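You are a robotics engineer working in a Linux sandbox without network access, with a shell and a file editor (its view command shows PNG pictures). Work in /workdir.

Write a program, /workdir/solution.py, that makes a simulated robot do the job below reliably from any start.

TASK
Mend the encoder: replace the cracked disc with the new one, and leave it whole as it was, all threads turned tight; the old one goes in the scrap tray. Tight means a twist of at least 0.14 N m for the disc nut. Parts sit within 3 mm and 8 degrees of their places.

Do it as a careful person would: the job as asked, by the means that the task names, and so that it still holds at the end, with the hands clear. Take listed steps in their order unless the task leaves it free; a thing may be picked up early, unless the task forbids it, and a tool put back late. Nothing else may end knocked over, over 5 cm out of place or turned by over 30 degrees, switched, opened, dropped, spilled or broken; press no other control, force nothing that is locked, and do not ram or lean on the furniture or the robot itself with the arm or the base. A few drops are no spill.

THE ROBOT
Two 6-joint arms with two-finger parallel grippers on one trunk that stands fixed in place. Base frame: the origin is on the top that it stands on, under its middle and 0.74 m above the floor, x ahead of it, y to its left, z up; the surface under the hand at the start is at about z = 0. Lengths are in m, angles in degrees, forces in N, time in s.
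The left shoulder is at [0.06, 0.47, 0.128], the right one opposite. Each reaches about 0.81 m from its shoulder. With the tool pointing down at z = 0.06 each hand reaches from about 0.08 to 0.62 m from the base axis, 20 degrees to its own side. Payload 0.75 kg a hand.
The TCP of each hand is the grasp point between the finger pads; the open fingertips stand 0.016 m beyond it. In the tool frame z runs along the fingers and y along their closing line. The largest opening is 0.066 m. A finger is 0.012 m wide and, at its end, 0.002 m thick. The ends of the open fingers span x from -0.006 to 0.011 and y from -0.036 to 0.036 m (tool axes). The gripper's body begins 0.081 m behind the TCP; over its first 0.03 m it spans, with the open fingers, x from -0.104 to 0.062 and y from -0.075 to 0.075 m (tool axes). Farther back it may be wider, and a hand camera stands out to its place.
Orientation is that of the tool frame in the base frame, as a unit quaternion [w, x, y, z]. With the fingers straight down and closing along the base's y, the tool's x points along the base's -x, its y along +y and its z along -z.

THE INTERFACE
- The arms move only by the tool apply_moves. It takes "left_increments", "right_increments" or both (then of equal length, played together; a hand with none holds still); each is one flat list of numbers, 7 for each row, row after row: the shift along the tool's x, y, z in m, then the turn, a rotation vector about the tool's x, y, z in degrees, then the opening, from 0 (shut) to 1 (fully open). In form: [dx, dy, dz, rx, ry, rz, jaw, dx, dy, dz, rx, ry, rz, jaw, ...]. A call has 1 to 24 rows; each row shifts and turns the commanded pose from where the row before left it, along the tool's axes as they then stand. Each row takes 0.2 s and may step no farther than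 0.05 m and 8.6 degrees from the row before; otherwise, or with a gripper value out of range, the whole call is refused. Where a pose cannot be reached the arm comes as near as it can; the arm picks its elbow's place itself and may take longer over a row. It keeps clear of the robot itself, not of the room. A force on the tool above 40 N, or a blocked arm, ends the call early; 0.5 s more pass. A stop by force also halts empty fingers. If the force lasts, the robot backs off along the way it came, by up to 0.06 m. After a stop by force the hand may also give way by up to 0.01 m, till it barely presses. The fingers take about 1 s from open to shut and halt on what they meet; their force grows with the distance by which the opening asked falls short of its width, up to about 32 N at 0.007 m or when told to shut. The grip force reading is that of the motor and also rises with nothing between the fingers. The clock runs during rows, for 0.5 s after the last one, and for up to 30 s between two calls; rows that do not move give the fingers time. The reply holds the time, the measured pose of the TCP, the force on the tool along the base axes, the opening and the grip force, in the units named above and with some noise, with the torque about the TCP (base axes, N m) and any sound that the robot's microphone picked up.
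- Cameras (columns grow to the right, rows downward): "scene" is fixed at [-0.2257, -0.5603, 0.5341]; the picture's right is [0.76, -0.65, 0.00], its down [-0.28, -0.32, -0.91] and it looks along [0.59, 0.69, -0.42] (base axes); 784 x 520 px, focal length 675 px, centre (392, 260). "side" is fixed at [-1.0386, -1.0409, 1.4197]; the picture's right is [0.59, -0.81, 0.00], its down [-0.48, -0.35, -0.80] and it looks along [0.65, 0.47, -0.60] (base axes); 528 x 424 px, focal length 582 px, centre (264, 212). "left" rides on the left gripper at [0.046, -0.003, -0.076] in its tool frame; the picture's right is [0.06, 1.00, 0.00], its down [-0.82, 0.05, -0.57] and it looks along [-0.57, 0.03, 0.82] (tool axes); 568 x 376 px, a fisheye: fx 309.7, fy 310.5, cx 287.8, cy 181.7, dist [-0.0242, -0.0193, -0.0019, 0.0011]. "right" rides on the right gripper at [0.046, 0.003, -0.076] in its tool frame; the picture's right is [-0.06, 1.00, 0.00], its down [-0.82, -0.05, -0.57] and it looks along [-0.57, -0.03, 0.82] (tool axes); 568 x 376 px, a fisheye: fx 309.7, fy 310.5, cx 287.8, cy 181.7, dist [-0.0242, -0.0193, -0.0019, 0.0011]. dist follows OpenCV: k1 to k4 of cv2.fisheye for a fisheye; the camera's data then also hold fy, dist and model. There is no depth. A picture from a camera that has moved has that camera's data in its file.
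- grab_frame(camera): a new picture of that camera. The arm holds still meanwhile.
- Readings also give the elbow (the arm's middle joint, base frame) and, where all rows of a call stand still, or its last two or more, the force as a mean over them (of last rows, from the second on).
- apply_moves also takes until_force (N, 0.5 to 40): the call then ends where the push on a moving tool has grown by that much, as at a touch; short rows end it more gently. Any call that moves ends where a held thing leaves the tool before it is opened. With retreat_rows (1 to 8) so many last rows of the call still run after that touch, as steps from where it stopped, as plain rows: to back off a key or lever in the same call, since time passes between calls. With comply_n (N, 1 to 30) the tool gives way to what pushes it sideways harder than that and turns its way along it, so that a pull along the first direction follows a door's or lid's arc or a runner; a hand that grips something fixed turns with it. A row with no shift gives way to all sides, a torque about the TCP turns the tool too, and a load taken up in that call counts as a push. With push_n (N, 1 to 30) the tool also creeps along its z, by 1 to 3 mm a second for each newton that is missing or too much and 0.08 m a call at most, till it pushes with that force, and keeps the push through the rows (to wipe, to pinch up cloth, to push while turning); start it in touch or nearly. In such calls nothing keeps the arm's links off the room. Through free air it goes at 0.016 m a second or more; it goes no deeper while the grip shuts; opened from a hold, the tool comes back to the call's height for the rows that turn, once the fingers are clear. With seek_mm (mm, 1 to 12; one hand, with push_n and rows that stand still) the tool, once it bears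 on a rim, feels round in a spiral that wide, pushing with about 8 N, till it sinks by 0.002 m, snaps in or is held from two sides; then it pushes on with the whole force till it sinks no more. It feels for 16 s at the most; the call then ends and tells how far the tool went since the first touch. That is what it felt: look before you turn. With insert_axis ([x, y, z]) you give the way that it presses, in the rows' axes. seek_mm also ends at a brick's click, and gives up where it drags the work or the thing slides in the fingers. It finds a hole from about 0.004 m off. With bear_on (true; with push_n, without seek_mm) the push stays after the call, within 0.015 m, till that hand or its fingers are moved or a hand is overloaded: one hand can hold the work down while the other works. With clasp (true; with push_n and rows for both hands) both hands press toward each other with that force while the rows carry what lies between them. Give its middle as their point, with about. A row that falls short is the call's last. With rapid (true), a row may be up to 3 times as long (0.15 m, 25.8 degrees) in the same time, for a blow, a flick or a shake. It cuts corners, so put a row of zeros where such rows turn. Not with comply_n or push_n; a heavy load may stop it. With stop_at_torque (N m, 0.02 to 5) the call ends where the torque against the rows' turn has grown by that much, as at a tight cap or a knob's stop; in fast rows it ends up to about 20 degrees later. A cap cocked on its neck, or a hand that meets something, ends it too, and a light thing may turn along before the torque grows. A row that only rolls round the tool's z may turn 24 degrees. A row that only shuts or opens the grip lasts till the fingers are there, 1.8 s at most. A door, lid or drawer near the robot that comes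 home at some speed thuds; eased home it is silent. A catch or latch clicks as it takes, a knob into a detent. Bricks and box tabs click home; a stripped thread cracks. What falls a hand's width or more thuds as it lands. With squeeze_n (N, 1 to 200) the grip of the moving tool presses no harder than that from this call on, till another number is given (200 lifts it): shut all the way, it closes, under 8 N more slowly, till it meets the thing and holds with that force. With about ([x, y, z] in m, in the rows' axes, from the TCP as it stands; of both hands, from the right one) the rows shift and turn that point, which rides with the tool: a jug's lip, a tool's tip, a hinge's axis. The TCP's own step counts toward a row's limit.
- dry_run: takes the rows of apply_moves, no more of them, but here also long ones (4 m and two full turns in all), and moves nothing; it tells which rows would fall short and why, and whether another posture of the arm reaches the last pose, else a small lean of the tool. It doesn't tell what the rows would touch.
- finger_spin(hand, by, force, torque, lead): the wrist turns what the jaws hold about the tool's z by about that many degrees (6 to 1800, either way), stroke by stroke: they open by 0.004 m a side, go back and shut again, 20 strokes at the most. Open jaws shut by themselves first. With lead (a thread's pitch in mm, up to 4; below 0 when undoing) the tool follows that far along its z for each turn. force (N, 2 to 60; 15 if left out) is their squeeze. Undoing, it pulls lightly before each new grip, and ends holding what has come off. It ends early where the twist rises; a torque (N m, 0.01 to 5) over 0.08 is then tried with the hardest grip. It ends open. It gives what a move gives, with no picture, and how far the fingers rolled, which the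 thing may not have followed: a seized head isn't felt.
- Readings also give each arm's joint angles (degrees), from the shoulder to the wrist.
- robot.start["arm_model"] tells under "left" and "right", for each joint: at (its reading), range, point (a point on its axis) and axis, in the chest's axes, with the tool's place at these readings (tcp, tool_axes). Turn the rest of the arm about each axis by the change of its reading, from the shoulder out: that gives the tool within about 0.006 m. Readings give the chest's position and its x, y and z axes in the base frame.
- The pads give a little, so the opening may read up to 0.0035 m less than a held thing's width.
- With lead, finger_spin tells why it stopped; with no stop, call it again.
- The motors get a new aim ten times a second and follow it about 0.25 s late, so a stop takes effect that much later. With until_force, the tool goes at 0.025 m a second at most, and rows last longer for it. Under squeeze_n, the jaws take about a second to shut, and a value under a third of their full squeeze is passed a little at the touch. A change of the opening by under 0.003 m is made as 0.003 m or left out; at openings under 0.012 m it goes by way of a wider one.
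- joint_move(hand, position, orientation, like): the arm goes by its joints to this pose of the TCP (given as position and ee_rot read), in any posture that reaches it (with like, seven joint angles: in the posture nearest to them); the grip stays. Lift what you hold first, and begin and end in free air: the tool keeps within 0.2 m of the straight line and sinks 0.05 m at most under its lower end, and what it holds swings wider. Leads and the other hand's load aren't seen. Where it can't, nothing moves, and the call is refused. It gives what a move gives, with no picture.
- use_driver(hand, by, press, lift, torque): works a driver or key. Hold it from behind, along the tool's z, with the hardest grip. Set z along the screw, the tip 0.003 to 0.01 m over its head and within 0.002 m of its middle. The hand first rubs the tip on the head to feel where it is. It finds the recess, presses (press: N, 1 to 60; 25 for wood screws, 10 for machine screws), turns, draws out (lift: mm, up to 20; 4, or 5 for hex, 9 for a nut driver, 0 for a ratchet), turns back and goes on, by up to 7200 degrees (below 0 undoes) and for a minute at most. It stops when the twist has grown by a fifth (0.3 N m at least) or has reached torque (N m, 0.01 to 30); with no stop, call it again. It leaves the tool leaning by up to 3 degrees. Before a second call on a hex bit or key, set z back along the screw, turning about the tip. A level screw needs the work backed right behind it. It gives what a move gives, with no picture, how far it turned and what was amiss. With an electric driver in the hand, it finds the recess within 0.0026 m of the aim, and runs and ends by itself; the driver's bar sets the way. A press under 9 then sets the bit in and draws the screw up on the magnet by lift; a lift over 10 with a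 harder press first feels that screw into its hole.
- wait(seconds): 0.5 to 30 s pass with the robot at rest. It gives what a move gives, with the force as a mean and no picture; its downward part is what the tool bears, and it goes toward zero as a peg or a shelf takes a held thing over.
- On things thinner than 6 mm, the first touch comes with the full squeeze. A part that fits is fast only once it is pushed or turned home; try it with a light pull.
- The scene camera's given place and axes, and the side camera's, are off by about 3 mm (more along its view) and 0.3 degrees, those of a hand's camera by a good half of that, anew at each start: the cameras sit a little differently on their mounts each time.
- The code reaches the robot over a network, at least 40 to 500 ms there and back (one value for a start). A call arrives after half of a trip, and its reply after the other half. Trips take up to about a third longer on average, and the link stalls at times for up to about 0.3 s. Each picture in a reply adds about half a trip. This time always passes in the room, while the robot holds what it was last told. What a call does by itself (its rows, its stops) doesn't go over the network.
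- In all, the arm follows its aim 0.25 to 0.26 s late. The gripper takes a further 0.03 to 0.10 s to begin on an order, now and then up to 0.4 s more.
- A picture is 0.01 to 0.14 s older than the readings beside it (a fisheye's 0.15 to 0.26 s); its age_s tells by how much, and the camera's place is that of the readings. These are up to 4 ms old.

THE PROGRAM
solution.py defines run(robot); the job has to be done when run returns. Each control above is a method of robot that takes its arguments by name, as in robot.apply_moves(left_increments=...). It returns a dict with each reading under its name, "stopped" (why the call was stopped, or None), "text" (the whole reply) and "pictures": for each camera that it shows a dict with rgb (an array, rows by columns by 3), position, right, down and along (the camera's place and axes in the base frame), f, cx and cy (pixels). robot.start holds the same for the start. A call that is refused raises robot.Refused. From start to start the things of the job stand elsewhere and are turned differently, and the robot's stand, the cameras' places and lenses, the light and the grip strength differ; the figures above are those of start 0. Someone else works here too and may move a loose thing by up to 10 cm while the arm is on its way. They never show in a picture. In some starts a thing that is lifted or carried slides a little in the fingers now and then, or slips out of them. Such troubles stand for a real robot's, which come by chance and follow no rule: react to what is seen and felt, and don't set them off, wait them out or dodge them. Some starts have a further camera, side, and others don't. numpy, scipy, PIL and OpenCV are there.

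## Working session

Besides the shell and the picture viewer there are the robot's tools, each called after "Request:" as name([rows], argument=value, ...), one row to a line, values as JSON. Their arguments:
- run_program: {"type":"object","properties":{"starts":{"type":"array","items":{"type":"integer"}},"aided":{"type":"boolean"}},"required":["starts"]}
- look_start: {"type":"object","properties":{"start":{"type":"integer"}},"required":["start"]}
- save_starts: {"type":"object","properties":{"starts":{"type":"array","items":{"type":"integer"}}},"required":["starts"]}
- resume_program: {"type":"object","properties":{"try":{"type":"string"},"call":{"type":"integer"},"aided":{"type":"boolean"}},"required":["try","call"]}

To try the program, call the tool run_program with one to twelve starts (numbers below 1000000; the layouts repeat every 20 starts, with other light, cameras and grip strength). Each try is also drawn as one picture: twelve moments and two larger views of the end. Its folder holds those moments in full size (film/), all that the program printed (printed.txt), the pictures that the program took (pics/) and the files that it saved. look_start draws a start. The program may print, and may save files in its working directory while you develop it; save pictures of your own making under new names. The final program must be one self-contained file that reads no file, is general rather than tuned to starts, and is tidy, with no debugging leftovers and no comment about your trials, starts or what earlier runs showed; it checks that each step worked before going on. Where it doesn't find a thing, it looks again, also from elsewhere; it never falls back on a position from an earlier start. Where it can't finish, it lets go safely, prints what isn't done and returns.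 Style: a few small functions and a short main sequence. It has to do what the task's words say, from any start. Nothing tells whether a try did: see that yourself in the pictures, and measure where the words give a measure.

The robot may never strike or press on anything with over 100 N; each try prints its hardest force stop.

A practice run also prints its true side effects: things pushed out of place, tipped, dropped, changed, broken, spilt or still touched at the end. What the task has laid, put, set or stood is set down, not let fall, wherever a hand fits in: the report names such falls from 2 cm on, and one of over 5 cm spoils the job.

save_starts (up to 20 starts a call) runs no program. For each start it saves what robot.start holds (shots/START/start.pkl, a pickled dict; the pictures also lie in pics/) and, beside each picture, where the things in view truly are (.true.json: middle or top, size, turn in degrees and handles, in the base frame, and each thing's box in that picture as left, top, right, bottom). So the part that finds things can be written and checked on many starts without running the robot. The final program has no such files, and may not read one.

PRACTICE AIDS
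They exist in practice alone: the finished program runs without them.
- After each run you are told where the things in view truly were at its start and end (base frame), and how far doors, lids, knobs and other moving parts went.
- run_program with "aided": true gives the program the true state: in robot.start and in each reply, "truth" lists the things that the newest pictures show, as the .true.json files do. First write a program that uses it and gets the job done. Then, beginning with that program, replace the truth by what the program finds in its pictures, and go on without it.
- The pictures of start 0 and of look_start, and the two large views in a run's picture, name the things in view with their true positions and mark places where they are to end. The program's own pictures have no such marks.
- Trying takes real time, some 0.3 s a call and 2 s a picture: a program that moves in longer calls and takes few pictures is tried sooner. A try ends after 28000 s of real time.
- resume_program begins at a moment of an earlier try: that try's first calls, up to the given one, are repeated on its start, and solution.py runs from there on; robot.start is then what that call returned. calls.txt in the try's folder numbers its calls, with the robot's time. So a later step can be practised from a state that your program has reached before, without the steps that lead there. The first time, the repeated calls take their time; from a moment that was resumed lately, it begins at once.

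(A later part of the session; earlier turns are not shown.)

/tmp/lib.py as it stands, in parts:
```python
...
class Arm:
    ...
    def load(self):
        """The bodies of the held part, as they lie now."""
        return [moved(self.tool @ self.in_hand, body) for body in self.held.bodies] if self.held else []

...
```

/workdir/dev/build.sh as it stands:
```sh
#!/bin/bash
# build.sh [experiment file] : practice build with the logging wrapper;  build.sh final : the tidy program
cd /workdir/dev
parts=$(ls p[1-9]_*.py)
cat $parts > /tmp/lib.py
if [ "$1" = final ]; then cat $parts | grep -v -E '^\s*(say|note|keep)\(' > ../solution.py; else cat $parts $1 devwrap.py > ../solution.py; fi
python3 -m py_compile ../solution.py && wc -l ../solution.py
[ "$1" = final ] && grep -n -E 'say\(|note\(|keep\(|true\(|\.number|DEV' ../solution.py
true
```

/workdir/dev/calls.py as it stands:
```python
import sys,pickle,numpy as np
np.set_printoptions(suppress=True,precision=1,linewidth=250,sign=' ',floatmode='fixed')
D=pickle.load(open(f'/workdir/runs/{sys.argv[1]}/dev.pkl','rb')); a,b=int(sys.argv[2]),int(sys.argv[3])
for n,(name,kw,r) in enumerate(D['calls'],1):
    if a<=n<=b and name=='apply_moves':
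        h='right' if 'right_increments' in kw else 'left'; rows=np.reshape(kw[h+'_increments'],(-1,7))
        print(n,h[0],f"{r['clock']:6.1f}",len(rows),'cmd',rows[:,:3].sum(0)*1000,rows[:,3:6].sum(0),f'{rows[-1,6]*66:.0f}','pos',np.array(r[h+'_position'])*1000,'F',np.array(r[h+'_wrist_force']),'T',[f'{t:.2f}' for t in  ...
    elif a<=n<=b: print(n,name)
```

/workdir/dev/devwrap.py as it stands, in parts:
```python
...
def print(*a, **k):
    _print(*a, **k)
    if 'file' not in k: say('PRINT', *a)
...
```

```bash
cd /workdir; for s in 1220 1466 1554; do echo == $s; grep -B4 -A9 "PRINT Once more, as the nut slipped" runs/041_start$s/log.txt | grep -v "   servo" | cut -c1-200; done; echo == 1598; grep -A100 "twist 0.* \[0\.\|\] twist" runs/041_start1598/log.txt | tail -62 | cut -c1-200
```

```text
== 1220
[326s #197]    measure 34 nut [0.98 1.   0.88] [  81.81 -193.4     1.26] [-0.08 -0.1   0.  ]
[329s #199]    measure 35 nut [1.   1.   0.94] [  81.53 -192.51    1.68] [0.07 0.16 0.  ]
[332s #201] grip nut gap 20.5 [ 2.23 -0.73 19.81]
[334s #202]   # 202 stopped in row 7 (right hand): the held thing left the tool; the commanded pose is now the measured one
[334s #202] PRINT Once more, as the nut slipped out of the fingers.
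[339s #205]    sight 36 nut [  84. -194.   84. -192.] [0.83 0.83] 0.83
[339s #205]    measure 36 nut [1. 1. 1.] [  81.58 -193.57    2.6 ] [ 0.   -0.06  0.  ]
[339s #205] found nut [  81.58 -193.57    0.  ] ([0.08, -0.202, 0.007], 44.0, 0)
[339s #205] stance nut (-30, 0) 0.027
[345s #209]    sight 37 nut [  84. -194.] [0.88] 0.88
[345s #209]    measure 37 nut [0.98 1.   0.95] [  81.39 -192.67    1.16] [-0.12 -0.19  0.  ]
[347s #211]    measure 38 nut [1.   1.   0.92] [  81.17 -191.9     1.57] [-0.03  0.06  0.  ]
[351s #213] grip nut gap 20.5 [ 1.28  0.34 17.79]
== 1466
[299s #185]    measure 32 nut [0.91 1.   0.82] [105.63 135.57  -6.  ] [ 0.04 -0.21  0.  ]
[302s #187]    measure 33 nut [1.   1.   0.92] [106.02 136.68  -3.21] [ 0.01 -0.03 -0.  ]
[305s #189] grip nut gap 20.4 [ 1.71 -0.4  18.57]
[307s #190]   # 190 stopped in row 8 (left hand): the held thing left the tool; the commanded pose is now the measured one
[307s #190] PRINT Once more, as the nut slipped out of the fingers.
[310s #192]    sight 34 nut [104. 140.] [0.71] 0.71
[310s #192]    measure 34 nut [0.67 1.   1.  ] [102.27 139.49  -0.05] [-0.01 -0.02  0.  ]
[310s #192] found nut [102.27 139.49  -0.  ] ([0.101, 0.124, 0.007], 89.0, 0)
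[310s #192] stance nut (15, 0) 0.028499999999999998
[314s #195]    sight 35 nut [104. 144.] [0.88] 0.88
[314s #195]    measure 35 nut [0.78 1.   0.9 ] [103.64 143.36  -5.51] [ 0.07 -0.21  0.  ]
[316s #197]    measure 36 nut [1.   1.   0.93] [104.05 144.35  -3.44] [ 0.07 -0.05 -0.  ]
[320s #199] grip nut gap 20.4 [ 2.55  0.53 19.46]
== 1554
[387s #203]    measure 35 nut [1.  1.  0.8] [ 75.3  185.47  -2.11] [ 0.19 -0.12  0.  ]
[390s #205]    measure 36 nut [1.   1.   0.93] [ 74.9  185.05  -0.66] [ 0.1  -0.06 -0.  ]
[396s #208] grip nut gap 20.3 [ 2.35 -0.26 18.73]
[398s #209]   # 209 stopped in row 7 (left hand): the held thing left the tool; the commanded pose is now the measured one
[398s #209] PRINT Once more, as the nut slipped out of the fingers.
[403s #212]    sight 37 nut [ 74. 188.] [0.81] 0.81
[403s #212]    measure 37 nut [1. 1. 1.] [ 72.52 187.08   1.56] [-0.01 -0.05  0.  ]
[403s #212] found nut [ 72.52 187.08   0.  ] ([0.076, 0.189, 0.007], 122.0, 0)
[403s #212] stance nut (45, 0) 0.0255
[411s #216]    sight 38 nut [ 74. 188.] [0.87] 0.87
[411s #216]    measure 38 nut [1.   1.   0.72] [ 73.76 187.59  -2.05] [ 0.15 -0.12  0.  ]
[414s #218]    measure 39 nut [1.  1.  0.9] [ 73.09 187.19  -0.68] [ 0.05 -0.05  0.  ]
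[421s #222] grip nut gap 20.3 [ 2.23  0.08 17.72]
== 1598
[465s #262] twist 0.05056847157642116 [0.09 0.11 0.16 0.17 0.24 0.24] ([0.225, -0.07, 0.134], -120.0, 0)
[469s #265] stance cover (-30, 0) 0.026372385424147996
[476s #270]    sight 38 cover [  98. -168.] [0.97] 0.97
[476s #270]    measure 38 cover [0.9] [  94.08 -166.47   -3.35] [-0.08 -0.32  0.  ]
[478s #272]    measure 39 cover [0.85] [  94.43 -166.85   -1.86] [-0.02 -0.07  0.  ]
[482s #274] grip cover gap 53.4 [ 0.5  -0.01 36.17]
[490s #279]    servo 40 [1. 1. 1.] [220.13 -72.31 129.96] [-0.06  0.   -1.9 ]
[490s #279]    measure 40 cover [0.92] [221.84 -73.68 139.88] [-0.23  1.58  0.25]
[490s #279] moved in hand [-0.62  0.03 51.53] 178.6079164222234 ([0.228, -0.071, 0.163], -100.0, 1)
[493s #282] choose [  96. -168.    0.] [  96. -168.    0.]
[512s #293] set down cover [  95.67 -169.42   -0.84] [-0.7  0.8  2.5] ([0.098, -0.165, 0.023], -130.0, 1)
[515s #295] PRINT Once more, as the cover has moved in the fingers.
[515s #295] stance cover (-30, 0) 0.027
[517s #297]    sight 42 cover [ 100. -170.] [0.96] 0.96
[517s #297]    measure 42 cover [0.89] [  95.27 -168.57   -3.07] [ 0.03 -0.26  0.  ]
[519s #299]    measure 43 cover [0.86] [  95.38 -169.26   -1.84] [-0.15 -0.05  0.  ]
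[524s #302] grip cover gap 52.9 [ 2.22 -0.05 35.94]
[532s #307]    servo 44 [1. 1. 1.] [220.27 -72.29 130.05] [ 0.14 -0.04 -1.8 ]
[532s #307]    measure 44 cover [0.88] [219.15 -72.34 149.18] [ 0.19  4.16 -0.16]
[532s #307] moved in hand [ 3.36 -0.14 41.81] 176.00356720091816 ([0.226, -0.07, 0.172], -101.0, 4)
[536s #310] choose [  96. -168.    0.] [  96. -168.    0.]
[552s #319] set down cover [  96.04 -167.34    6.83] [0.  0.  3.8] ([0.099, -0.163, 0.024], -130.0, 2)
[555s #321] PRINT Once more, as the cover has moved in the fingers.
[555s #321] stance cover (-30, 0) 0.026526053883190456
[557s #323]    sight 46 cover [  98. -170.] [0.98] 0.98
[557s #323]    measure 46 cover [0.88] [  94.84 -167.1    -3.07] [-0.11 -0.23  0.  ]
[559s #325]    measure 47 cover [0.86] [  95.73 -167.41   -2.1 ] [-0.14 -0.18  0.  ]
[567s #330] grip cover gap 52.9 [ 1.79 -1.18 36.  ]
[576s #336]    servo 48 [1.   0.98 1.  ] [220.63 -72.15 130.2 ] [-0.11  0.03 -1.83]
[576s #336]    measure 48 cover [0.89] [220.2  -73.78 152.15] [ 0.08  0.33 -0.06]
[576s #336] line up [-0.19 -1.41 39.15] [ 0.08  0.33 -0.06] in hand [ 1.88 -0.09 34.51] ([0.225, -0.072, 0.175], -101.0, 0)
[580s #339]    servo 49 [1. 1. 1.] [220.47 -72.58 130.21] [ 0.01 -0.05 -2.11]
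[580s #339]    measure 49 cover [0.93] [220.5  -72.84 111.86] [-0.36  0.01 -0.06]
[580s #339] line up [ 0.11 -0.47 -1.14] [-0.36  0.01 -0.06] in hand [ 1.88 -0.1  34.49] ([0.226, -0.07, 0.135], -101.0, 1)
[585s #342] lowered [ -0.42  -0.65 101.91] [-2.2 -5.8  0.9] ([0.225, -0.07, 0.125], -100.0, 2)
[588s #344] pressed [ -0.45  -0.07 101.9 ] [-1.3 -5.7  0. ] ([0.225, -0.069, 0.125], -100.0, 2)
[591s #347]    servo 50 [1.   0.97 1.   0.97] [219.79 -72.   130.83] [-0.04 -0.23 -1.75]
[591s #347]    measure 50 cover [0.97] [220.19 -72.37 100.1 ] [-0.02  0.39  0.  ]
[591s #347] check (array([-0.2 , -0.01,  0.1 ]), np.float64(0.39008164723017424)) ([0.225, -0.07, 0.124], -101.0, 0)
[604s #354] push 16 [ 1.4  2.4 19. ] [0.01 0.62 1.08] ([0.225, -0.069, 0.124], -100.0, 0)
[607s #355]   # 355 heard: snap
[607s #355] push 22 [ 0.8 -1.5 26.5] [0.19 0.12 0.35] ([0.225, -0.07, 0.123], -100.0, 0)
[611s #357] PRINT The encoder is mended.
```

```bash
cd /workdir; dev/build.sh final; awk 'length>120' solution.py | wc -l; python3 -m pyflakes solution.py 2>&1 | head; diff dev/keep/final_v3.py solution.py; cp solution.py dev/keep/final_v4.py
```

```text
1275 ../solution.py
0
python3.13: No module named pyflakes
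299a300
> LABEL = block(0.028, 0.019, 0.0402, 0.07)  # where a white label confuses the motor's outline
384c385
<     marks = [Edge(MOTOR, (-1, 0, 0), 0.1, top), Edge(PLATE, (0, 1, 0), 0.02, [MOTOR] + top, 3.0),
---
>     marks = [Edge(MOTOR, (-1, 0, 0), 0.1, [LABEL] + top), Edge(PLATE, (0, 1, 0), 0.02, [MOTOR] + top, 3.0),
716c717,719
<     return frame if agree[0] > 0.75 and max(agree[1:3]) > 0.7 else None
---
>     motor = agree[0] > (0.6 if cover_on and agree[3] > 0.9 else 0.8)
>     screws = marks[2].match(view, frame, 2)[3]
>     return frame if motor and max(agree[1:3]) > 0.7 and screws.sum() >= len(screws) / 2 else None
852a856,857
>         if arm.held:  # it may have shifted in the fingers, so it is told by its tint as well
>             near &= depth_in(arm.held.tint(*tints) < 0.5) > 0.006
```

Request:
run_program(starts=[1700,1721,1742,1763,1784,1805,1826,1847,1868,1889,1910,1931], aided=false)

```text
start 1700: the program ran to its end; ended at 606 s after 317 calls; force stops 0; side effects: none; picture: runs/042_start1700/film.png
truly, at the start (base frame, m): new disc middle [0.305, -0.232, 0.011], turned -68.0 degrees; encoder cover middle [0.275, -0.07, 0.123], turned -90.0 degrees; scrap top [0.285, 0.16, 0.004], turned -90.0 degrees; spares tray middle [0.305, -0.232, 0.01], turned -68.0 degrees; scrap tray middle [0.285, 0.16, 0.01], turned -90.0 degrees; leaflet middle [0.575, -0.103, 0.133], turned -97.0 degrees
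truly, at the end (base frame, m): new disc middle [0.275, -0.07, 0.12], turned -68.0 degrees; disc nut middle [0.275, -0.07, 0.134], turned -121.0 degrees; encoder cover middle [0.275, -0.07, 0.123], turned -88.0 degrees; cracked disc middle [0.294, 0.166, 0.011], turned -92.0 degrees; scrap top [0.285, 0.16, 0.004], turned -90.0 degrees; spares tray middle [0.305, -0.231, 0.01], turned -68.0 degrees; scrap tray middle [0.285, 0.16, 0.01], turned -90.0 degrees; leaflet middle [0.575, -0.103, 0.133], turned -97.0 degrees
The encoder is mended.

start 1721: the program ran to its end; ended at 525 s after 299 calls; force stops 0; side effects: none; picture: runs/042_start1721/film.png
truly, at the start (base frame, m): new disc middle [0.247, -0.22, 0.011], turned -75.0 degrees; encoder cover middle [0.275, -0.02, 0.123], turned -90.0 degrees; scrap top [0.285, 0.21, 0.004], turned -90.0 degrees; leaflet middle [0.488, -0.064, 0.133], turned -95.0 degrees; spares tray middle [0.247, -0.22, 0.01], turned -75.0 degrees; scrap tray middle [0.285, 0.21, 0.01], turned -90.0 degrees
truly, at the end (base frame, m): new disc middle [0.275, -0.02, 0.12], turned -72.0 degrees; encoder cover middle [0.275, -0.02, 0.123], turned -88.0 degrees; cracked disc middle [0.297, 0.214, 0.011], turned -90.0 degrees; scrap top [0.285, 0.21, 0.004], turned -90.0 degrees; spares tray middle [0.248, -0.218, 0.01], turned -75.0 degrees; scrap tray middle [0.285, 0.21, 0.01], turned -90.0 degrees; leaflet middle [0.488, -0.064, 0.133], turned -95.0 degrees
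The encoder is mended.

start 1742: the program ran to its end; ended at 617 s after 326 calls; force stops 0; side effects: none; picture: runs/042_start1742/film.png
truly, at the start (base frame, m): new disc middle [0.203, -0.306, 0.011], turned -63.0 degrees; encoder cover middle [0.275, -0.07, 0.123], turned -90.0 degrees; scrap top [0.285, 0.16, 0.004], turned -90.0 degrees; spares tray middle [0.203, -0.306, 0.01], turned -63.0 degrees; calculator middle [0.605, 0.4, 0.01], turned -99.0 degrees; leaflet middle [0.546, 0.028, 0.133], turned -71.0 degrees; scrap tray middle [0.285, 0.16, 0.01], turned -90.0 degrees
truly, at the end (base frame, m): new disc middle [0.275, -0.07, 0.12], turned -81.0 degrees; disc nut middle [0.275, -0.07, 0.134], turned -134.0 degrees; encoder cover middle [0.275, -0.07, 0.123], turned -88.0 degrees; cracked disc middle [0.278, 0.176, 0.011], turned -104.0 degrees; scrap top [0.285, 0.16, 0.004], turned -90.0 degrees; spares tray middle [0.203, -0.307, 0.01], turned -63.0 degrees; scrap tray middle [0.285, 0.16, 0.01], turned -90.0 degrees
Once more, as the cracked disc is not where it was.
Once more, as the cracked disc is not where it was.
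The encoder is mended.

start 1763: the program ran to its end; ended at 533 s after 314 calls; force stops 0; side effects: none; picture: runs/042_start1763/film.png
truly, at the start (base frame, m): new disc middle [0.174, -0.188, 0.011], turned -106.0 degrees; encoder cover middle [0.225, 0.03, 0.123], turned -90.0 degrees; scrap top [0.235, 0.26, 0.004], turned -90.0 degrees; leaflet middle [0.472, 0.035, 0.133], turned -99.0 degrees; scrap tray middle [0.235, 0.26, 0.01], turned -90.0 degrees; spares tray middle [0.174, -0.188, 0.01], turned -106.0 degrees
truly, at the end (base frame, m): new disc middle [0.225, 0.03, 0.12], turned -107.0 degrees; encoder cover middle [0.225, 0.03, 0.123], turned -90.0 degrees; cracked disc middle [0.241, 0.26, 0.011], turned -90.0 degrees; scrap top [0.235, 0.261, 0.004], turned -90.0 degrees; scrap tray middle [0.235, 0.261, 0.01], turned -90.0 degrees; spares tray middle [0.174, -0.19, 0.01], turned -106.0 degrees; leaflet middle [0.472, 0.035, 0.133], turned -99.0 degrees; calculator middle [0.555, 0.5, 0.01], turned -99.0 degrees
The encoder is mended.

start 1784: the program ran to its end; ended at 685 s after 315 calls; force stops 0; side effects: none; picture: runs/042_start1784/film.png
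truly, at the start (base frame, m): new disc middle [0.32, -0.241, 0.011], turned -82.0 degrees; encoder cover middle [0.275, -0.02, 0.123], turned -90.0 degrees; scrap top [0.285, 0.21, 0.004], turned -90.0 degrees; scrap tray middle [0.285, 0.21, 0.01], turned -90.0 degrees; spares tray middle [0.32, -0.241, 0.01], turned -82.0 degrees; leaflet middle [0.566, 0.019, 0.133], turned -96.0 degrees
truly, at the end (base frame, m): new disc middle [0.275, -0.02, 0.12], turned -74.0 degrees; disc nut middle [0.275, -0.02, 0.134], turned -122.0 degrees; encoder cover middle [0.275, -0.02, 0.123], turned -89.0 degrees; cracked disc middle [0.295, 0.217, 0.011], turned -86.0 degrees; scrap top [0.285, 0.21, 0.004], turned -90.0 degrees; spares tray middle [0.32, -0.239, 0.01], turned -82.0 degrees; scrap tray middle [0.285, 0.21, 0.01], turned -90.0 degrees
The encoder is mended.

start 1805: the program ran to its end; ended at 567 s after 305 calls; force stops 1, the hardest at 40 N; side effects: none; picture: runs/042_start1805/film.png
truly, at the start (base frame, m): new disc middle [0.233, -0.268, 0.011], turned -117.0 degrees; encoder cover middle [0.275, -0.07, 0.123], turned -90.0 degrees; scrap top [0.285, 0.16, 0.004], turned -90.0 degrees; spares tray middle [0.233, -0.268, 0.01], turned -117.0 degrees; scrap tray middle [0.285, 0.16, 0.01], turned -90.0 degrees; leaflet middle [0.571, -0.192, 0.133], turned -85.0 degrees
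truly, at the end (base frame, m): new disc middle [0.275, -0.07, 0.12], turned -116.0 degrees; disc nut middle [0.275, -0.07, 0.134], turned -115.0 degrees; encoder cover middle [0.275, -0.07, 0.123], turned 57.0 degrees; cracked disc middle [0.291, 0.159, 0.011], turned -90.0 degrees; scrap top [0.285, 0.16, 0.004], turned -90.0 degrees; spares tray middle [0.233, -0.267, 0.01], turned -117.0 degrees; scrap tray middle [0.285, 0.16, 0.01], turned -90.0 degrees; leaflet middle [0.571, -0.192, 0.133], turned -85.0 degrees
Once more, as the cover is not where it was.
The encoder is mended.

start 1826: the program ran to its end; ended at 517 s after 279 calls; force stops 0; side effects: none; picture: runs/042_start1826/film.png
truly, at the start (base frame, m): new disc middle [0.165, -0.063, 0.011], turned -68.0 degrees; encoder cover middle [0.275, 0.03, 0.123], turned -90.0 degrees; scrap top [0.285, 0.26, 0.004], turned -90.0 degrees; scrap tray middle [0.285, 0.26, 0.01], turned -90.0 degrees; leaflet middle [0.53, 0.122, 0.133], turned -110.0 degrees
truly, at the end (base frame, m): new disc middle [0.275, 0.03, 0.12], turned -28.0 degrees; encoder cover middle [0.275, 0.03, 0.123], turned -91.0 degrees; cracked disc middle [0.303, 0.264, 0.011], turned -90.0 degrees; scrap top [0.285, 0.262, 0.004], turned -90.0 degrees; scrap tray middle [0.285, 0.262, 0.01], turned -90.0 degrees; leaflet middle [0.53, 0.122, 0.133], turned -110.0 degrees; spares tray middle [0.165, -0.063, 0.01], turned -68.0 degrees
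The encoder is mended.

start 1847: the program ran to its end; ended at 611 s after 335 calls; force stops 0; side effects: none; picture: runs/042_start1847/film.png
truly, at the start (base frame, m): new disc middle [0.165, -0.154, 0.011], turned -113.0 degrees; encoder cover middle [0.275, -0.02, 0.123], turned -90.0 degrees; scrap top [0.285, 0.21, 0.004], turned -90.0 degrees; scrap tray middle [0.285, 0.21, 0.01], turned -90.0 degrees; leaflet middle [0.53, -0.055, 0.133], turned -95.0 degrees; spares tray middle [0.165, -0.154, 0.01], turned -113.0 degrees
truly, at the end (base frame, m): new disc middle [0.275, -0.02, 0.12], turned -102.0 degrees; disc nut middle [0.275, -0.02, 0.134], turned -119.0 degrees; encoder cover middle [0.275, -0.02, 0.123], turned -89.0 degrees; cracked disc middle [0.294, 0.204, 0.011], turned -86.0 degrees; scrap top [0.285, 0.207, 0.004], turned -90.0 degrees; scrap tray middle [0.285, 0.207, 0.01], turned -90.0 degrees; spares tray middle [0.165, -0.154, 0.01], turned -113.0 degrees; leaflet middle [0.53, -0.055, 0.133], turned -95.0 degrees
The encoder is mended.

start 1868: the program ran to its end; ended at 577 s after 346 calls; force stops 0; side effects: none; picture: runs/042_start1868/film.png
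truly, at the start (base frame, m): new disc middle [0.277, -0.141, 0.011], turned -76.0 degrees; encoder cover middle [0.225, 0.03, 0.123], turned -90.0 degrees; scrap top [0.235, 0.26, 0.004], turned -90.0 degrees; scrap tray middle [0.235, 0.26, 0.01], turned -90.0 degrees; leaflet middle [0.503, 0.084, 0.133], turned -79.0 degrees; insulating tape middle [0.585, -0.47, 0.01], turned -90.0 degrees; spares tray middle [0.277, -0.141, 0.01], turned -76.0 degrees
truly, at the end (base frame, m): new disc middle [0.225, 0.03, 0.12], turned -71.0 degrees; encoder cover middle [0.225, 0.03, 0.123], turned -90.0 degrees; cracked disc middle [0.241, 0.265, 0.011], turned -91.0 degrees; scrap top [0.235, 0.26, 0.004], turned -90.0 degrees; scrap tray middle [0.235, 0.26, 0.01], turned -90.0 degrees; spares tray middle [0.278, -0.14, 0.01], turned -76.0 degrees; leaflet middle [0.503, 0.084, 0.133], turned -79.0 degrees; calculator middle [0.555, 0.5, 0.01], turned -99.0 degrees
The encoder is mended.

start 1889: the program ran to its end; ended at 546 s after 304 calls; force stops 0; side effects: none; picture: runs/042_start1889/film.png
truly, at the start (base frame, m): new disc middle [0.346, -0.281, 0.011], turned -66.0 degrees; encoder cover middle [0.275, -0.07, 0.123], turned -90.0 degrees; scrap top [0.285, 0.16, 0.004], turned -90.0 degrees; spares tray middle [0.346, -0.281, 0.01], turned -66.0 degrees; calculator middle [0.605, 0.4, 0.01], turned -99.0 degrees; leaflet middle [0.581, -0.006, 0.133], turned -90.0 degrees; scrap tray middle [0.285, 0.16, 0.01], turned -90.0 degrees
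truly, at the end (base frame, m): new disc middle [0.275, -0.07, 0.12], turned -68.0 degrees; disc nut middle [0.275, -0.07, 0.134], turned -121.0 degrees; encoder cover middle [0.275, -0.07, 0.123], turned -91.0 degrees; cracked disc middle [0.299, 0.157, 0.011], turned -55.0 degrees; scrap top [0.285, 0.158, 0.004], turned -90.0 degrees; spares tray middle [0.346, -0.281, 0.01], turned -66.0 degrees; scrap tray middle [0.285, 0.158, 0.01], turned -90.0 degrees
Once more, as the cracked disc is not where it was.
The encoder is mended.

start 1910: the program ran to its end; ended at 558 s after 288 calls; force stops 0; side effects: none; picture: runs/042_start1910/film.png
truly, at the start (base frame, m): new disc middle [0.156, -0.011, 0.011], turned -78.0 degrees; encoder cover middle [0.275, 0.08, 0.123], turned -90.0 degrees; scrap top [0.285, 0.31, 0.004], turned -90.0 degrees; scrap tray middle [0.285, 0.31, 0.01], turned -90.0 degrees
truly, at the end (base frame, m): new disc middle [0.275, 0.08, 0.12], turned -2.0 degrees; encoder cover middle [0.275, 0.08, 0.123], turned -90.0 degrees; cracked disc middle [0.306, 0.317, 0.011], turned -89.0 degrees; scrap top [0.284, 0.314, 0.004], turned -90.0 degrees; scrap tray middle [0.284, 0.314, 0.01], turned -90.0 degrees; spares tray middle [0.156, -0.012, 0.01], turned -78.0 degrees
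The encoder is mended.

start 1931: the program ran to its end; ended at 610 s after 321 calls; force stops 0; side effects: none; picture: runs/042_start1931/film.png
truly, at the start (base frame, m): new disc middle [0.007, -0.253, 0.011], turned -53.0 degrees; encoder cover middle [0.125, -0.07, 0.123], turned -90.0 degrees; scrap top [0.135, 0.16, 0.004], turned -90.0 degrees; calculator middle [0.455, 0.4, 0.01], turned -99.0 degrees; insulating tape middle [0.485, -0.57, 0.01], turned -90.0 degrees
truly, at the end (base frame, m): new disc middle [0.125, -0.07, 0.12], turned -51.0 degrees; disc nut middle [0.125, -0.07, 0.134], turned -73.0 degrees; encoder cover middle [0.125, -0.07, 0.123], turned -89.0 degrees; cracked disc middle [0.139, 0.166, 0.011], turned -90.0 degrees; scrap top [0.135, 0.16, 0.004], turned -90.0 degrees; scrap tray middle [0.135, 0.16, 0.01], turned -90.0 degrees; calculator middle [0.455, 0.4, 0.01], turned -99.0 degrees; spares tray middle [0.006, -0.249, 0.01], turned -54.0 degrees; leaflet middle [0.419, -0.013, 0.133], turned -83.0 degrees; insulating tape middle [0.485, -0.57, 0.01], turned -90.0 degrees
Once more, as the nut is not where it was.
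The encoder is mended.
```

View /workdir/runs/042_start1805/film.png

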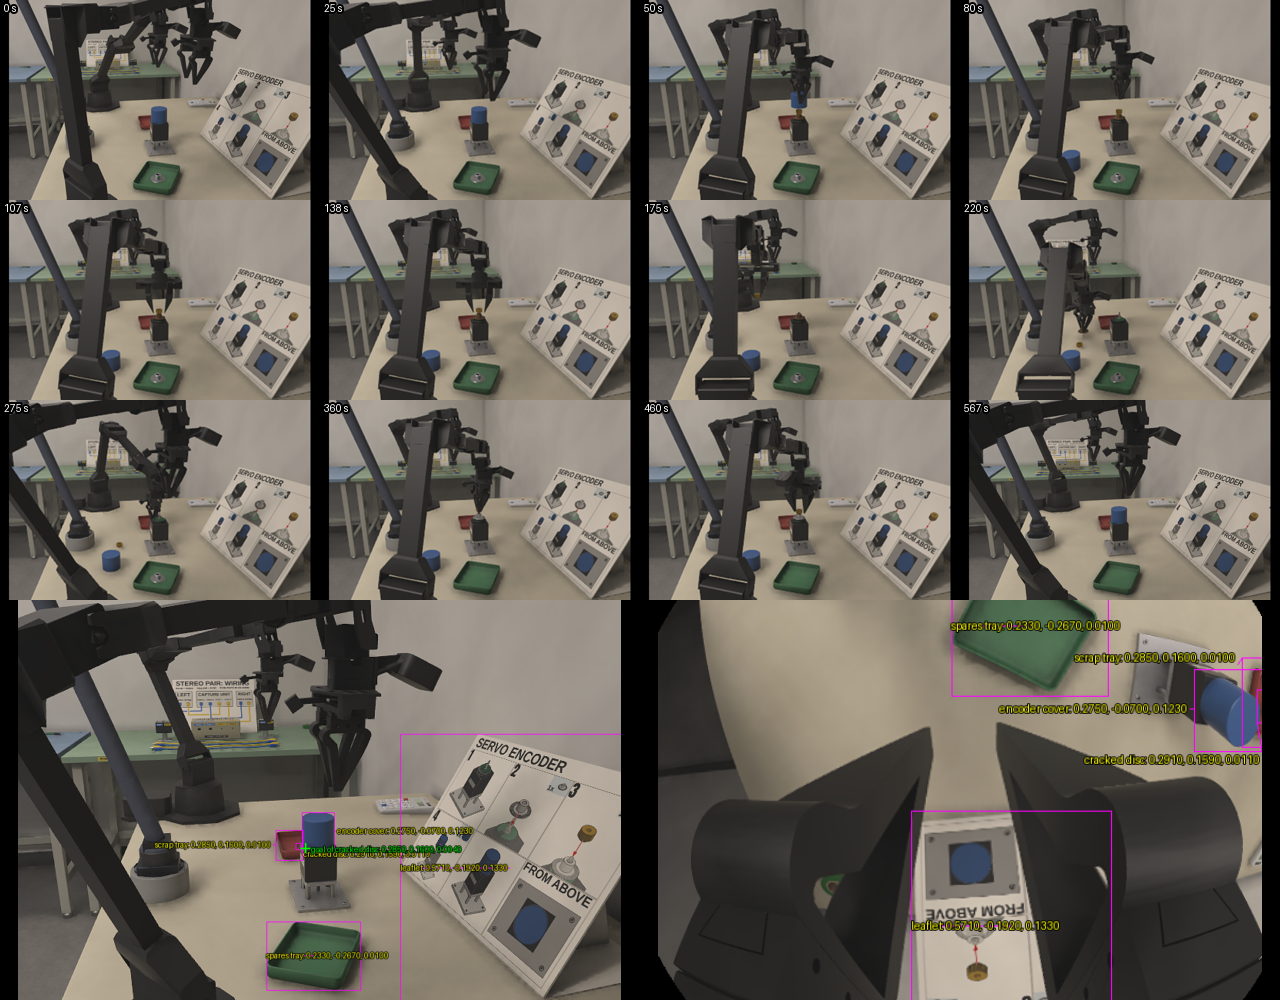

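```bash
cd /workdir; cat runs/042_start1805/printed.txt; grep -v -E "apply_moves$|grab_frame$" runs/042_start1805/calls.txt | head; awk '{d=$2-p; p=$2; printf "%s:%.1f%s ", $1,d,($4=="grab_frame"?"*":"")} END{print ""}' runs/042_start1805/calls.txt; grep -B6 -A4 -i "40 N\|force on" runs/035_start421/log.txt | cut -c1-220
```

```text
Once more, as the cover is not where it was.
The encoder is mended.
1:3.3 2:2.5 3:0.2* 4:2.4 5:0.2* 6:2.4 7:0.2* 8:2.6 9:0.2* 10:3.8 11:1.4 12:2.9 13:0.2* 14:2.5 15:0.2* 16:2.3 17:0.2* 18:2.6 19:0.3* 20:4.1 21:2.7 22:1.9 23:0.2* 24:1.8 25:0.2* 26:2.6 27:1.5 28:1.5 29:3.3 30:1.3 31:2.7 32:0.2* 33:2.8 34:1.7 35:1.7 36:1.7 37:1.7 38:1.7 39:1.7 40:1.7 41:1.3 42:1.1 43:2.5 44:1.9 45:1.9 46:2.3 47:1.9 48:0.2* 49:2.1 50:0.3* 51:2.3 52:1.1 53:2.7 54:1.1 55:1.1 56:3.5 57:1.1 58:3.5 59:1.1 60:1.1 61:3.6 62:1.2 63:3.5 64:1.0 65:1.2 66:3.5 67:1.3 68:3.5 69:1.1 70:1.1 71:3.5 72:1.1 73:3.4 74:1.2 75:1.1 76:3.4 77:1.3 78:3.5 79:1.6 80:1.5 81:1.1 82:1.1 83:3.5 84:1.3 85:3.5 86:1.5 87:1.5 88:1.8 89:2.3 90:2.7 91:1.7 92:2.3 93:0.2* 94:1.5 95:3.5 96:2.7 97:1.7 98:1.7 99:1.8 100:1.7 101:1.7 102:1.6 103:1.3 104:1.1 105:2.3 106:1.4 107:2.1 108:3.5 109:1.9 110:0.2* 111:2.2 112:0.1* 113:2.4 114:1.5 115:3.1 116:1.7 117:2.6 118:0.2* 119:3.1 120:1.5 121:1.7 122:1.7 123:1.7 124:1.7 125:1.7 126:1.2 127:1.2 128:2.3 129:2.3 130:3.7 131:1.3 132:2.9 133:2.3 134:0.2* 135:2.4 136:0.2* 137:2.2 138:1.5 139:1.5 140:2.1 141:2.1 142:2.7 143:0.2* 144:2.6 145:1.7 146:1.7 147:1.7 148:1.7 149:1.8 150:1.7 151:1.3 152:1.1 153:2.3 154:2.9 155:0.2* 156:2.9 157:1.9 158:2.3 159:0.3* 160:2.4 161:1.5 162:1.5 163:0.2* 164:2.3 165:1.8 166:2.3 167:2.1 168:2.5 169:1.9 170:1.5 171:0.2* 172:2.0 173:0.2* 174:1.8 175:1.5 176:1.7 177:1.7 178:1.7 179:1.7 180:1.3 181:1.3 182:2.3 183:0.2* 184:1.2 185:1.5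 186:3.5 187:2.3 188:0.2* 189:2.3 190:0.2* 191:2.4 192:1.1 193:2.3 194:2.1 195:3.5 196:1.9 197:0.3* 198:2.4 199:1.5 200:0.2* 201:1.8 202:1.4 203:1.5 204:1.5 205:1.4 206:1.5 207:2.3 208:1.5 209:1.5 210:1.5 211:1.1 212:1.1 213:3.5 214:1.3 215:8.8 216:1.1 217:1.2 218:3.4 219:1.5 220:1.6 221:1.1 222:5.9 223:1.1 224:1.0 225:3.5 226:1.5 227:1.3 228:6.1 229:1.1 230:1.1 231:3.5 232:1.3 233:9.9 234:1.1 235:1.3 236:3.5 237:1.5 238:1.5 239:1.3 240:9.1 241:1.1 242:1.1 243:3.5 244:1.5 245:1.1 246:6.8 247:1.1 248:1.1 249:1.1 250:1.2 251:1.1 252:2.3 253:1.3 254:1.5 255:2.3 256:2.1 257:0.2* 258:2.3 259:0.2* 260:3.0 261:0.2* 262:3.0 263:2.1 264:2.1 265:0.2* 266:2.3 267:0.2* 268:2.4 269:1.6 270:1.6 271:2.3 272:2.1 273:2.5 274:2.0 275:1.5 276:0.1* 277:3.0 278:1.5 279:1.5 280:0.2* 281:1.8 282:1.5 283:1.5 284:1.7 285:1.7 286:1.7 287:1.6 288:1.3 289:1.1 290:2.5 291:0.2* 292:2.6 293:1.9 294:1.5 295:1.7 296:1.7 297:1.7 298:1.7 299:1.3 300:2.7 301:2.7 302:2.2 303:2.2 304:1.1 305:3.1 
[349s #199]    measure 34 nut [0.95 1.   0.86] [  40.59 -231.22   -6.78] [-0.01 -0.23  0.  ]
[352s #201]    measure 35 nut [1.   1.   0.95] [  40.83 -232.64   -4.2 ] [ 0.05  0.05 -0.  ]
[355s #203] grip nut gap 20.5 [ 1.39 -0.51 19.58]
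[366s #209]    servo 36 [0.97 1.   1.  ] [270.61 -22.98 129.91] [ 0.09 -0.18  1.27]
[366s #209]    measure 36 nut [0.91 1.   0.87] [271.08 -22.97 156.88] [-0.91  1.51  0.04]
[366s #209] line up [ 0.2   0.16 16.88] [-0.91  1.51  0.04] in hand [ 1.52 -0.13 17.74] ([0.275, -0.02, 0.164], 73.0, 1)
[368s #210]   # 210 stopped in row 6 (right hand): the force on the tool passed its limit at 40 N (the readings are from after the stop); the commanded pose is now the me
[368s #211]    servo 37 [0.99 1.   1.  ] [271.02 -23.03 130.02] [-0.03  0.09  1.64]
[368s #211]    measure 37 nut [0.91 1.   0.96] [271.23 -23.37 132.45] [-1.09  0.61 -0.16]
[368s #211] line up [ 0.34 -0.23 -7.55] [-1.09  0.61 -0.16] in hand [ 1.42 -0.18 18.02] ([0.275, -0.02, 0.14], 73.0, 0)
[372s #214]    servo 38 [0.98 0.99 1.  ] [270.87 -23.12 129.86] [0.06 0.07 1.47]
```

```bash
cd /workdir; cat > solution.py <<'E'
def run(robot):
    r=robot.start
    print(r['stopped'], r['right_position'], r['right_wrist_force'], [(t['name'],t['centre'],t['tilt']) for t in r.get('truth') or [] if 'nut' in t['name']])
E
python3 dev/calls.py 035_start421 207 214; python3 - <<'E'
import pickle,glob,numpy as np,re
np.set_printoptions(suppress=True,precision=1,linewidth=200)
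out=[]
for f in sorted(glob.glob('/workdir/runs/0[34][1569]_*/dev.pkl')):
    run=f.split('/')[-2]
    if int(run[:3])<35: continue
    D=pickle.load(open(f,'rb')); last=-9
    for s in D['shifts']:
        if s['k'].get('speed')==0.01:
            if s['call']!=last+1 and np.abs(s['goal']-s['q0']).max()>1.2:
                held=D['states'][s['call']-1]['arms'][s['hand']]['held']
                out.append((run,s['call'],held,s['off'][2]*1000,s['F'][2],s['lead0'],s['goal']-s['q0'],s['q1']-s['goal']))
            last=s['call']
for h in ('nut','new disc','cover'):
    z=np.array([o[3] for o in out if o[2]==h]); print(h,len(z),np.percentile(z,[0,5,25,50,75,100]))
for o in sorted(out,key=lambda o:o[3])[:10]: print(*o[:3],'%.1f'%o[3],*o[4:])
E
```

```text
207 r  364.5 6 cmd [-2.3 -2.2 24.7] [ 0.8  0.4  0.4] 0 pos [278.7 -21.6 175.6] F [ 3.0  5.1  3.7] T 0.00 gap 20.5 q6 63.0 {} 
208 r  366.0 4 cmd [ 0.2 -0.9  4.5] [ 0.4  0.2  0.0] 0 pos [278.4 -22.2 173.5] F [ 1.4  3.0  4.5] T -0.01 gap 20.5 q6 63.0 {} 
209 grab_frame
210 r  368.1 7 cmd [ 2.2 -0.4  7.2] [-1.9 -2.1  0.1] 0 pos [278.4 -22.1 149.4] F [-2.4 -3.9 -5.4] T 0.00 gap 20.5 q6 63.5 {} stopped in row 6 (ri
211 grab_frame
212 r  370.0 4 cmd [  0.8  -0.7 -14.5] [-0.6 -0.3 -0.1] 0 pos [277.7 -23.6 156.2] F [-2.8 -3.8 -4.4] T 0.00 gap 20.5 q6 63.4 {} 
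213 r  371.5 4 cmd [-0.5  1.9 -0.3] [-0.5 -0.3 -0.0] 0 pos [278.5 -21.8 158.9] F [ 2.5  5.4  0.6] T -0.02 gap 20.5 q6 63.4 {} 
214 grab_frame
nut 40 [-7.3 -6.9 -1.1  0.1  1.3  8.4]
new disc 38 [-11.7  -7.3  -0.6   0.    1.5   3.5]
cover 42 [-11.4  -5.3  -0.7   0.4   1.3   3.2]
035_start421 177 new disc -11.7 1.6 [-0.1  0.   0.2 -0.   0.1  0.1] [ 0.5 -1.9  5.8 -1.4 -6.   0.7] [-0.1  1.3  0.1  0.1  0.1 -0.3]
036_start821 322 cover -11.4 3.8 [ 0.1 -0.3  0.4 -0.1 -0.2 -0.2] [  0.1  -2.1  11.   -0.1 -10.5  -0. ] [-0.1  1.5 -0.4 -0.   0.3 -0.5]
041_start1532 179 new disc -8.5 1.7 [-0.1 -0.1  0.4  0.1 -0.2 -0.2] [ 0.3 -1.4  5.7 -1.3 -6.   0.3] [ 0.1  0.8  0.4 -0.  -0.3  0.2]
035_start484 208 nut -7.3 1.8 [ 0.  -0.3  0.4 -0.1 -0.2  0.2] [ 0.4 -2.   6.2 -1.1 -5.8  0.6] [-0.1  0.9 -0.1  0.2  0.1 -0. ]
035_start421 210 nut -7.3 -5.4 [-0.1  0.1  0.4 -0.  -0.2 -0. ] [ 0.4 -1.5  5.7 -1.  -5.7  0.4] [-0.1  1.2 -0.6  0.1  0.7 -0.1]
041_start1444 175 new disc -7.1 1.6 [ 0.  -0.2  0.4  0.1 -0.2  0. ] [ 0.2 -1.5  5.5 -0.6 -5.2  0.4] [ 0.1  1.  -0.4 -0.2  0.2  0.1]
041_start1444 217 nut -6.9 2.8 [ 0.  -0.1  0.4 -0.1 -0.2  0.2] [ 0.2 -1.7  6.1 -0.7 -5.9  0.3] [-0.1  1.  -0.3  0.3  0.4 -0.3]
041_start1554 292 cover -6.1 2.6 [ 0.1 -0.1  0.   0.   0.2  0.1] [ 0.1  0.   7.4  0.  -7.2  0. ] [-0.   0.   1.1  0.1 -0.9  0.2]
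039_start1220 336 cover -5.3 0.5 [-0.1 -0.   0.4 -0.  -0.2 -0.1] [  1.8  -2.2  11.2  -2.  -10.8   1.7] [ 0.   0.9 -0.4  0.1  0.2  0.3]
039_start1220 307 cover -5.2 -0.1 [-0.1 -0.1  0.  -0.1 -0.2 -0. ] [ 1.8 -1.2  1.9 -3.3 -1.9  2.3] [-0.1  0.6  0.   0.3 -0.3 -0.1]
```

Request:
resume_program(try="042_start1805", call=198, aided=true)

```text
start 1805: the program ran to its end; ended at 354 s after 0 calls; force stops 0; side effects: en nut is still touched; picture: runs/043_start1805/film.png
truly, at the start (base frame, m): new disc middle [0.233, -0.268, 0.011], turned -117.0 degrees; encoder cover middle [0.275, -0.07, 0.123], turned -90.0 degrees; scrap top [0.285, 0.16, 0.004], turned -90.0 degrees; spares tray middle [0.233, -0.268, 0.01], turned -117.0 degrees; scrap tray middle [0.285, 0.16, 0.01], turned -90.0 degrees; leaflet middle [0.571, -0.192, 0.133], turned -85.0 degrees
truly, at the end (base frame, m): new disc middle [0.275, -0.07, 0.12], turned -116.0 degrees; disc nut middle [0.276, -0.07, 0.148], turned 76.0 degrees; encoder cover middle [0.107, -0.174, 0.023], turned -90.0 degrees; cracked disc middle [0.291, 0.159, 0.011], turned -90.0 degrees; scrap top [0.285, 0.16, 0.004], turned -90.0 degrees; spares tray middle [0.233, -0.267, 0.01], turned -117.0 degrees; scrap tray middle [0.285, 0.16, 0.01], turned -90.0 degrees; leaflet middle [0.571, -0.192, 0.133], turned -85.0 degrees
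None [0.2822, -0.0707, 0.1538] [2.0, 4.9, 2.3] []
```

Request:
resume_program(try="042_start1805", call=303, aided=true)

```text
start 1805: the program ran to its end; ended at 563 s after 0 calls; force stops 1, the hardest at 40 N; side effects: none; picture: runs/044_start1805/film.png
truly, at the start (base frame, m): new disc middle [0.233, -0.268, 0.011], turned -117.0 degrees; encoder cover middle [0.275, -0.07, 0.123], turned -90.0 degrees; scrap top [0.285, 0.16, 0.004], turned -90.0 degrees; spares tray middle [0.233, -0.268, 0.01], turned -117.0 degrees; scrap tray middle [0.285, 0.16, 0.01], turned -90.0 degrees; leaflet middle [0.571, -0.192, 0.133], turned -85.0 degrees
truly, at the end (base frame, m): new disc middle [0.275, -0.07, 0.12], turned -116.0 degrees; disc nut middle [0.275, -0.07, 0.134], turned -115.0 degrees; encoder cover middle [0.275, -0.07, 0.123], turned 57.0 degrees; cracked disc middle [0.291, 0.159, 0.011], turned -90.0 degrees; scrap top [0.285, 0.16, 0.004], turned -90.0 degrees; spares tray middle [0.233, -0.267, 0.01], turned -117.0 degrees; scrap tray middle [0.285, 0.16, 0.01], turned -90.0 degrees; leaflet middle [0.571, -0.192, 0.133], turned -85.0 degrees
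None [0.28, -0.0711, 0.1936] [-4.6, -7.4, -4.7] [('disc nut', [0.275, -0.07, 0.134], 0)]
```

```bash
cd /workdir; python3 - <<'E'
import glob,json,numpy as np
fs=sorted(glob.glob('runs/042_start1805/pics/*.json'))
calls=[l.split() for l in open('runs/042_start1805/calls.txt')]
g=[int(c[0]) for c in calls if c[3]=='grab_frame']
fs=[f for f in fs if not f.split('/')[-1].startswith('000')]
print(len(fs),len(g))
for f,k in zip(fs,g):
    j=json.load(open(f)); print(k,f.split('/')[-1][:-5],np.round(np.array(j['position'])*1000), end=' | ')
E
```

```text
38 38
3 004_right [ 245. -126.  342.] | 5 006_right [ 145. -126.  344.] | 7 009_right [  43. -127.  344.] | 9 011_right [ -48. -220.  346.] | 13 016_left [242. 130. 344.] | 15 019_left [143. 127. 345.] | 17 021_left [ 44. 128. 347.] | 19 024_left [-47. 219. 348.] | 23 029_right [229. -62. 252.] | 25 031_right [229. -64. 238.] | 32 040_right [  89. -171.  269.] | 48 061_right [231. -66. 251.] | 50 063_right [231. -67. 233.] | 93 117_right [118. -34. 268.] | 110 137_right [232. -66. 246.] | 112 139_right [231. -67. 230.] | 118 146_right [136.  52. 266.] | 134 165_left [110.  42. 173.] | 136 167_left [114.  30. 116.] | 143 175_left [268. 158. 277.] | 155 188_left [226. 154. 347.] | 159 192_right [ 187. -270.  166.] | 163 197_right [ 192. -266.  115.] | 171 206_right [232. -65. 239.] | 173 208_right [232. -65. 228.] | 183 219_right [233. -63. 230.] | 188 224_right [126. -82. 169.] | 190 226_right [124. -81. 110.] | 197 234_right [232. -66. 242.] | 200 237_right [231. -67. 225.] | 257 300_right [  66. -173.  201.] | 259 302_right [  65. -174.  139.] | 261 304_right [  44. -172.  341.] | 265 308_right [ 226. -100.  203.] | 267 310_right [ 221. -105.  140.] | 276 320_right [232. -66. 258.] | 280 324_right [230. -68. 212.] | 291 336_right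 [231. -63. 254.] | 
```

Request:
resume_program(try="042_start1805", call=256, aided=true)

```text
start 1805: the program ran to its end; ended at 484 s after 0 calls; force stops 1, the hardest at 40 N; side effects: none; picture: runs/045_start1805/film.png
truly, at the start (base frame, m): new disc middle [0.233, -0.268, 0.011], turned -117.0 degrees; encoder cover middle [0.275, -0.07, 0.123], turned -90.0 degrees; scrap top [0.285, 0.16, 0.004], turned -90.0 degrees; spares tray middle [0.233, -0.268, 0.01], turned -117.0 degrees; scrap tray middle [0.285, 0.16, 0.01], turned -90.0 degrees; leaflet middle [0.571, -0.192, 0.133], turned -85.0 degrees
truly, at the end (base frame, m): new disc middle [0.275, -0.07, 0.12], turned -116.0 degrees; disc nut middle [0.275, -0.07, 0.134], turned -115.0 degrees; encoder cover middle [0.107, -0.174, 0.023], turned -90.0 degrees; cracked disc middle [0.291, 0.159, 0.011], turned -90.0 degrees; scrap top [0.285, 0.16, 0.004], turned -90.0 degrees; spares tray middle [0.233, -0.267, 0.01], turned -117.0 degrees; scrap tray middle [0.285, 0.16, 0.01], turned -90.0 degrees
None [0.1163, -0.1758, 0.1277] [-0.6, 1.1, 3.5] [('disc nut', [0.275, -0.07, 0.134], 0)]
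```

Request:
resume_program(try="042_start1805", call=277, aided=true)

```text
start 1805: the program ran to its end; ended at 519 s after 0 calls; force stops 0; side effects: en cover is still touched; picture: runs/046_start1805/film.png
truly, at the start (base frame, m): new disc middle [0.233, -0.268, 0.011], turned -117.0 degrees; encoder cover middle [0.275, -0.07, 0.123], turned -90.0 degrees; scrap top [0.285, 0.16, 0.004], turned -90.0 degrees; spares tray middle [0.233, -0.268, 0.01], turned -117.0 degrees; scrap tray middle [0.285, 0.16, 0.01], turned -90.0 degrees; leaflet middle [0.571, -0.192, 0.133], turned -85.0 degrees
truly, at the end (base frame, m): new disc middle [0.275, -0.07, 0.12], turned -116.0 degrees; disc nut middle [0.275, -0.07, 0.134], turned -115.0 degrees; encoder cover middle [0.276, -0.07, 0.138], turned 57.0 degrees; cracked disc middle [0.291, 0.159, 0.011], turned -90.0 degrees; scrap top [0.285, 0.16, 0.004], turned -90.0 degrees; spares tray middle [0.233, -0.267, 0.01], turned -117.0 degrees; scrap tray middle [0.285, 0.16, 0.01], turned -90.0 degrees; leaflet middle [0.571, -0.192, 0.133], turned -85.0 degrees
None [0.282, -0.071, 0.144] [1.5, 3.8, 2.4] [('disc nut', [0.275, -0.07, 0.134], 0)]
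```

Request:
resume_program(try="042_start1805", call=201, aided=true)

```text
start 1805: the program ran to its end; ended at 358 s after 0 calls; force stops 0; side effects: en nut is still touched; picture: runs/047_start1805/film.png
truly, at the start (base frame, m): new disc middle [0.233, -0.268, 0.011], turned -117.0 degrees; encoder cover middle [0.275, -0.07, 0.123], turned -90.0 degrees; scrap top [0.285, 0.16, 0.004], turned -90.0 degrees; spares tray middle [0.233, -0.268, 0.01], turned -117.0 degrees; scrap tray middle [0.285, 0.16, 0.01], turned -90.0 degrees; leaflet middle [0.571, -0.192, 0.133], turned -85.0 degrees
truly, at the end (base frame, m): new disc middle [0.275, -0.07, 0.12], turned -116.0 degrees; disc nut middle [0.274, -0.072, 0.144], turned 76.0 degrees; encoder cover middle [0.107, -0.174, 0.023], turned -90.0 degrees; cracked disc middle [0.291, 0.159, 0.011], turned -90.0 degrees; scrap top [0.285, 0.16, 0.004], turned -90.0 degrees; spares tray middle [0.233, -0.267, 0.01], turned -117.0 degrees; scrap tray middle [0.285, 0.16, 0.01], turned -90.0 degrees; leaflet middle [0.571, -0.192, 0.133], turned -85.0 degrees
None [0.2806, -0.0728, 0.1504] [0.5, 1.9, 2.9] [('disc nut', [0.274, -0.072, 0.144], 1)]
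```

Request:
resume_program(try="042_start1805", call=211, aided=true)

```text
start 1805: the program ran to its end; ended at 373 s after 0 calls; force stops 1, the hardest at 40 N; side effects: en nut is still touched; picture: runs/048_start1805/film.png
truly, at the start (base frame, m): new disc middle [0.233, -0.268, 0.011], turned -117.0 degrees; encoder cover middle [0.275, -0.07, 0.123], turned -90.0 degrees; scrap top [0.285, 0.16, 0.004], turned -90.0 degrees; spares tray middle [0.233, -0.268, 0.01], turned -117.0 degrees; scrap tray middle [0.285, 0.16, 0.01], turned -90.0 degrees; leaflet middle [0.571, -0.192, 0.133], turned -85.0 degrees
truly, at the end (base frame, m): new disc middle [0.275, -0.07, 0.12], turned -116.0 degrees; disc nut middle [0.275, -0.07, 0.139], turned -24.0 degrees; encoder cover middle [0.107, -0.174, 0.023], turned -90.0 degrees; cracked disc middle [0.291, 0.159, 0.011], turned -90.0 degrees; scrap top [0.285, 0.16, 0.004], turned -90.0 degrees; spares tray middle [0.233, -0.267, 0.01], turned -117.0 degrees; scrap tray middle [0.285, 0.16, 0.01], turned -90.0 degrees; leaflet middle [0.571, -0.192, 0.133], turned -85.0 degrees
None [0.2783, -0.0726, 0.1451] [2.0, 4.5, 6.7] [('disc nut', [0.275, -0.07, 0.139], 0)]
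```

Request:
resume_program(try="042_start1805", call=220, aided=true)

```text
start 1805: the program ran to its end; ended at 396 s after 0 calls; force stops 0; side effects: none; picture: runs/049_start1805/film.png
truly, at the start (base frame, m): new disc middle [0.233, -0.268, 0.011], turned -117.0 degrees; encoder cover middle [0.275, -0.07, 0.123], turned -90.0 degrees; scrap top [0.285, 0.16, 0.004], turned -90.0 degrees; spares tray middle [0.233, -0.268, 0.01], turned -117.0 degrees; scrap tray middle [0.285, 0.16, 0.01], turned -90.0 degrees; leaflet middle [0.571, -0.192, 0.133], turned -85.0 degrees
truly, at the end (base frame, m): new disc middle [0.275, -0.07, 0.12], turned -116.0 degrees; disc nut middle [0.275, -0.07, 0.138], turned 7.0 degrees; encoder cover middle [0.107, -0.174, 0.023], turned -90.0 degrees; cracked disc middle [0.291, 0.159, 0.011], turned -90.0 degrees; scrap top [0.285, 0.16, 0.004], turned -90.0 degrees; spares tray middle [0.233, -0.267, 0.01], turned -117.0 degrees; scrap tray middle [0.285, 0.16, 0.01], turned -90.0 degrees; leaflet middle [0.571, -0.192, 0.133], turned -85.0 degrees
None [0.2784, -0.0718, 0.1467] [-4.0, -6.0, -3.8] [('disc nut', [0.275, -0.07, 0.138], 0)]
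```

```bash
cd /workdir; cp dev/keep/final_v4.py solution.py; cmp solution.py runs/042_start1700/solution.py && echo same; wc -l solution.py
```

```text
same
1275 solution.py
```

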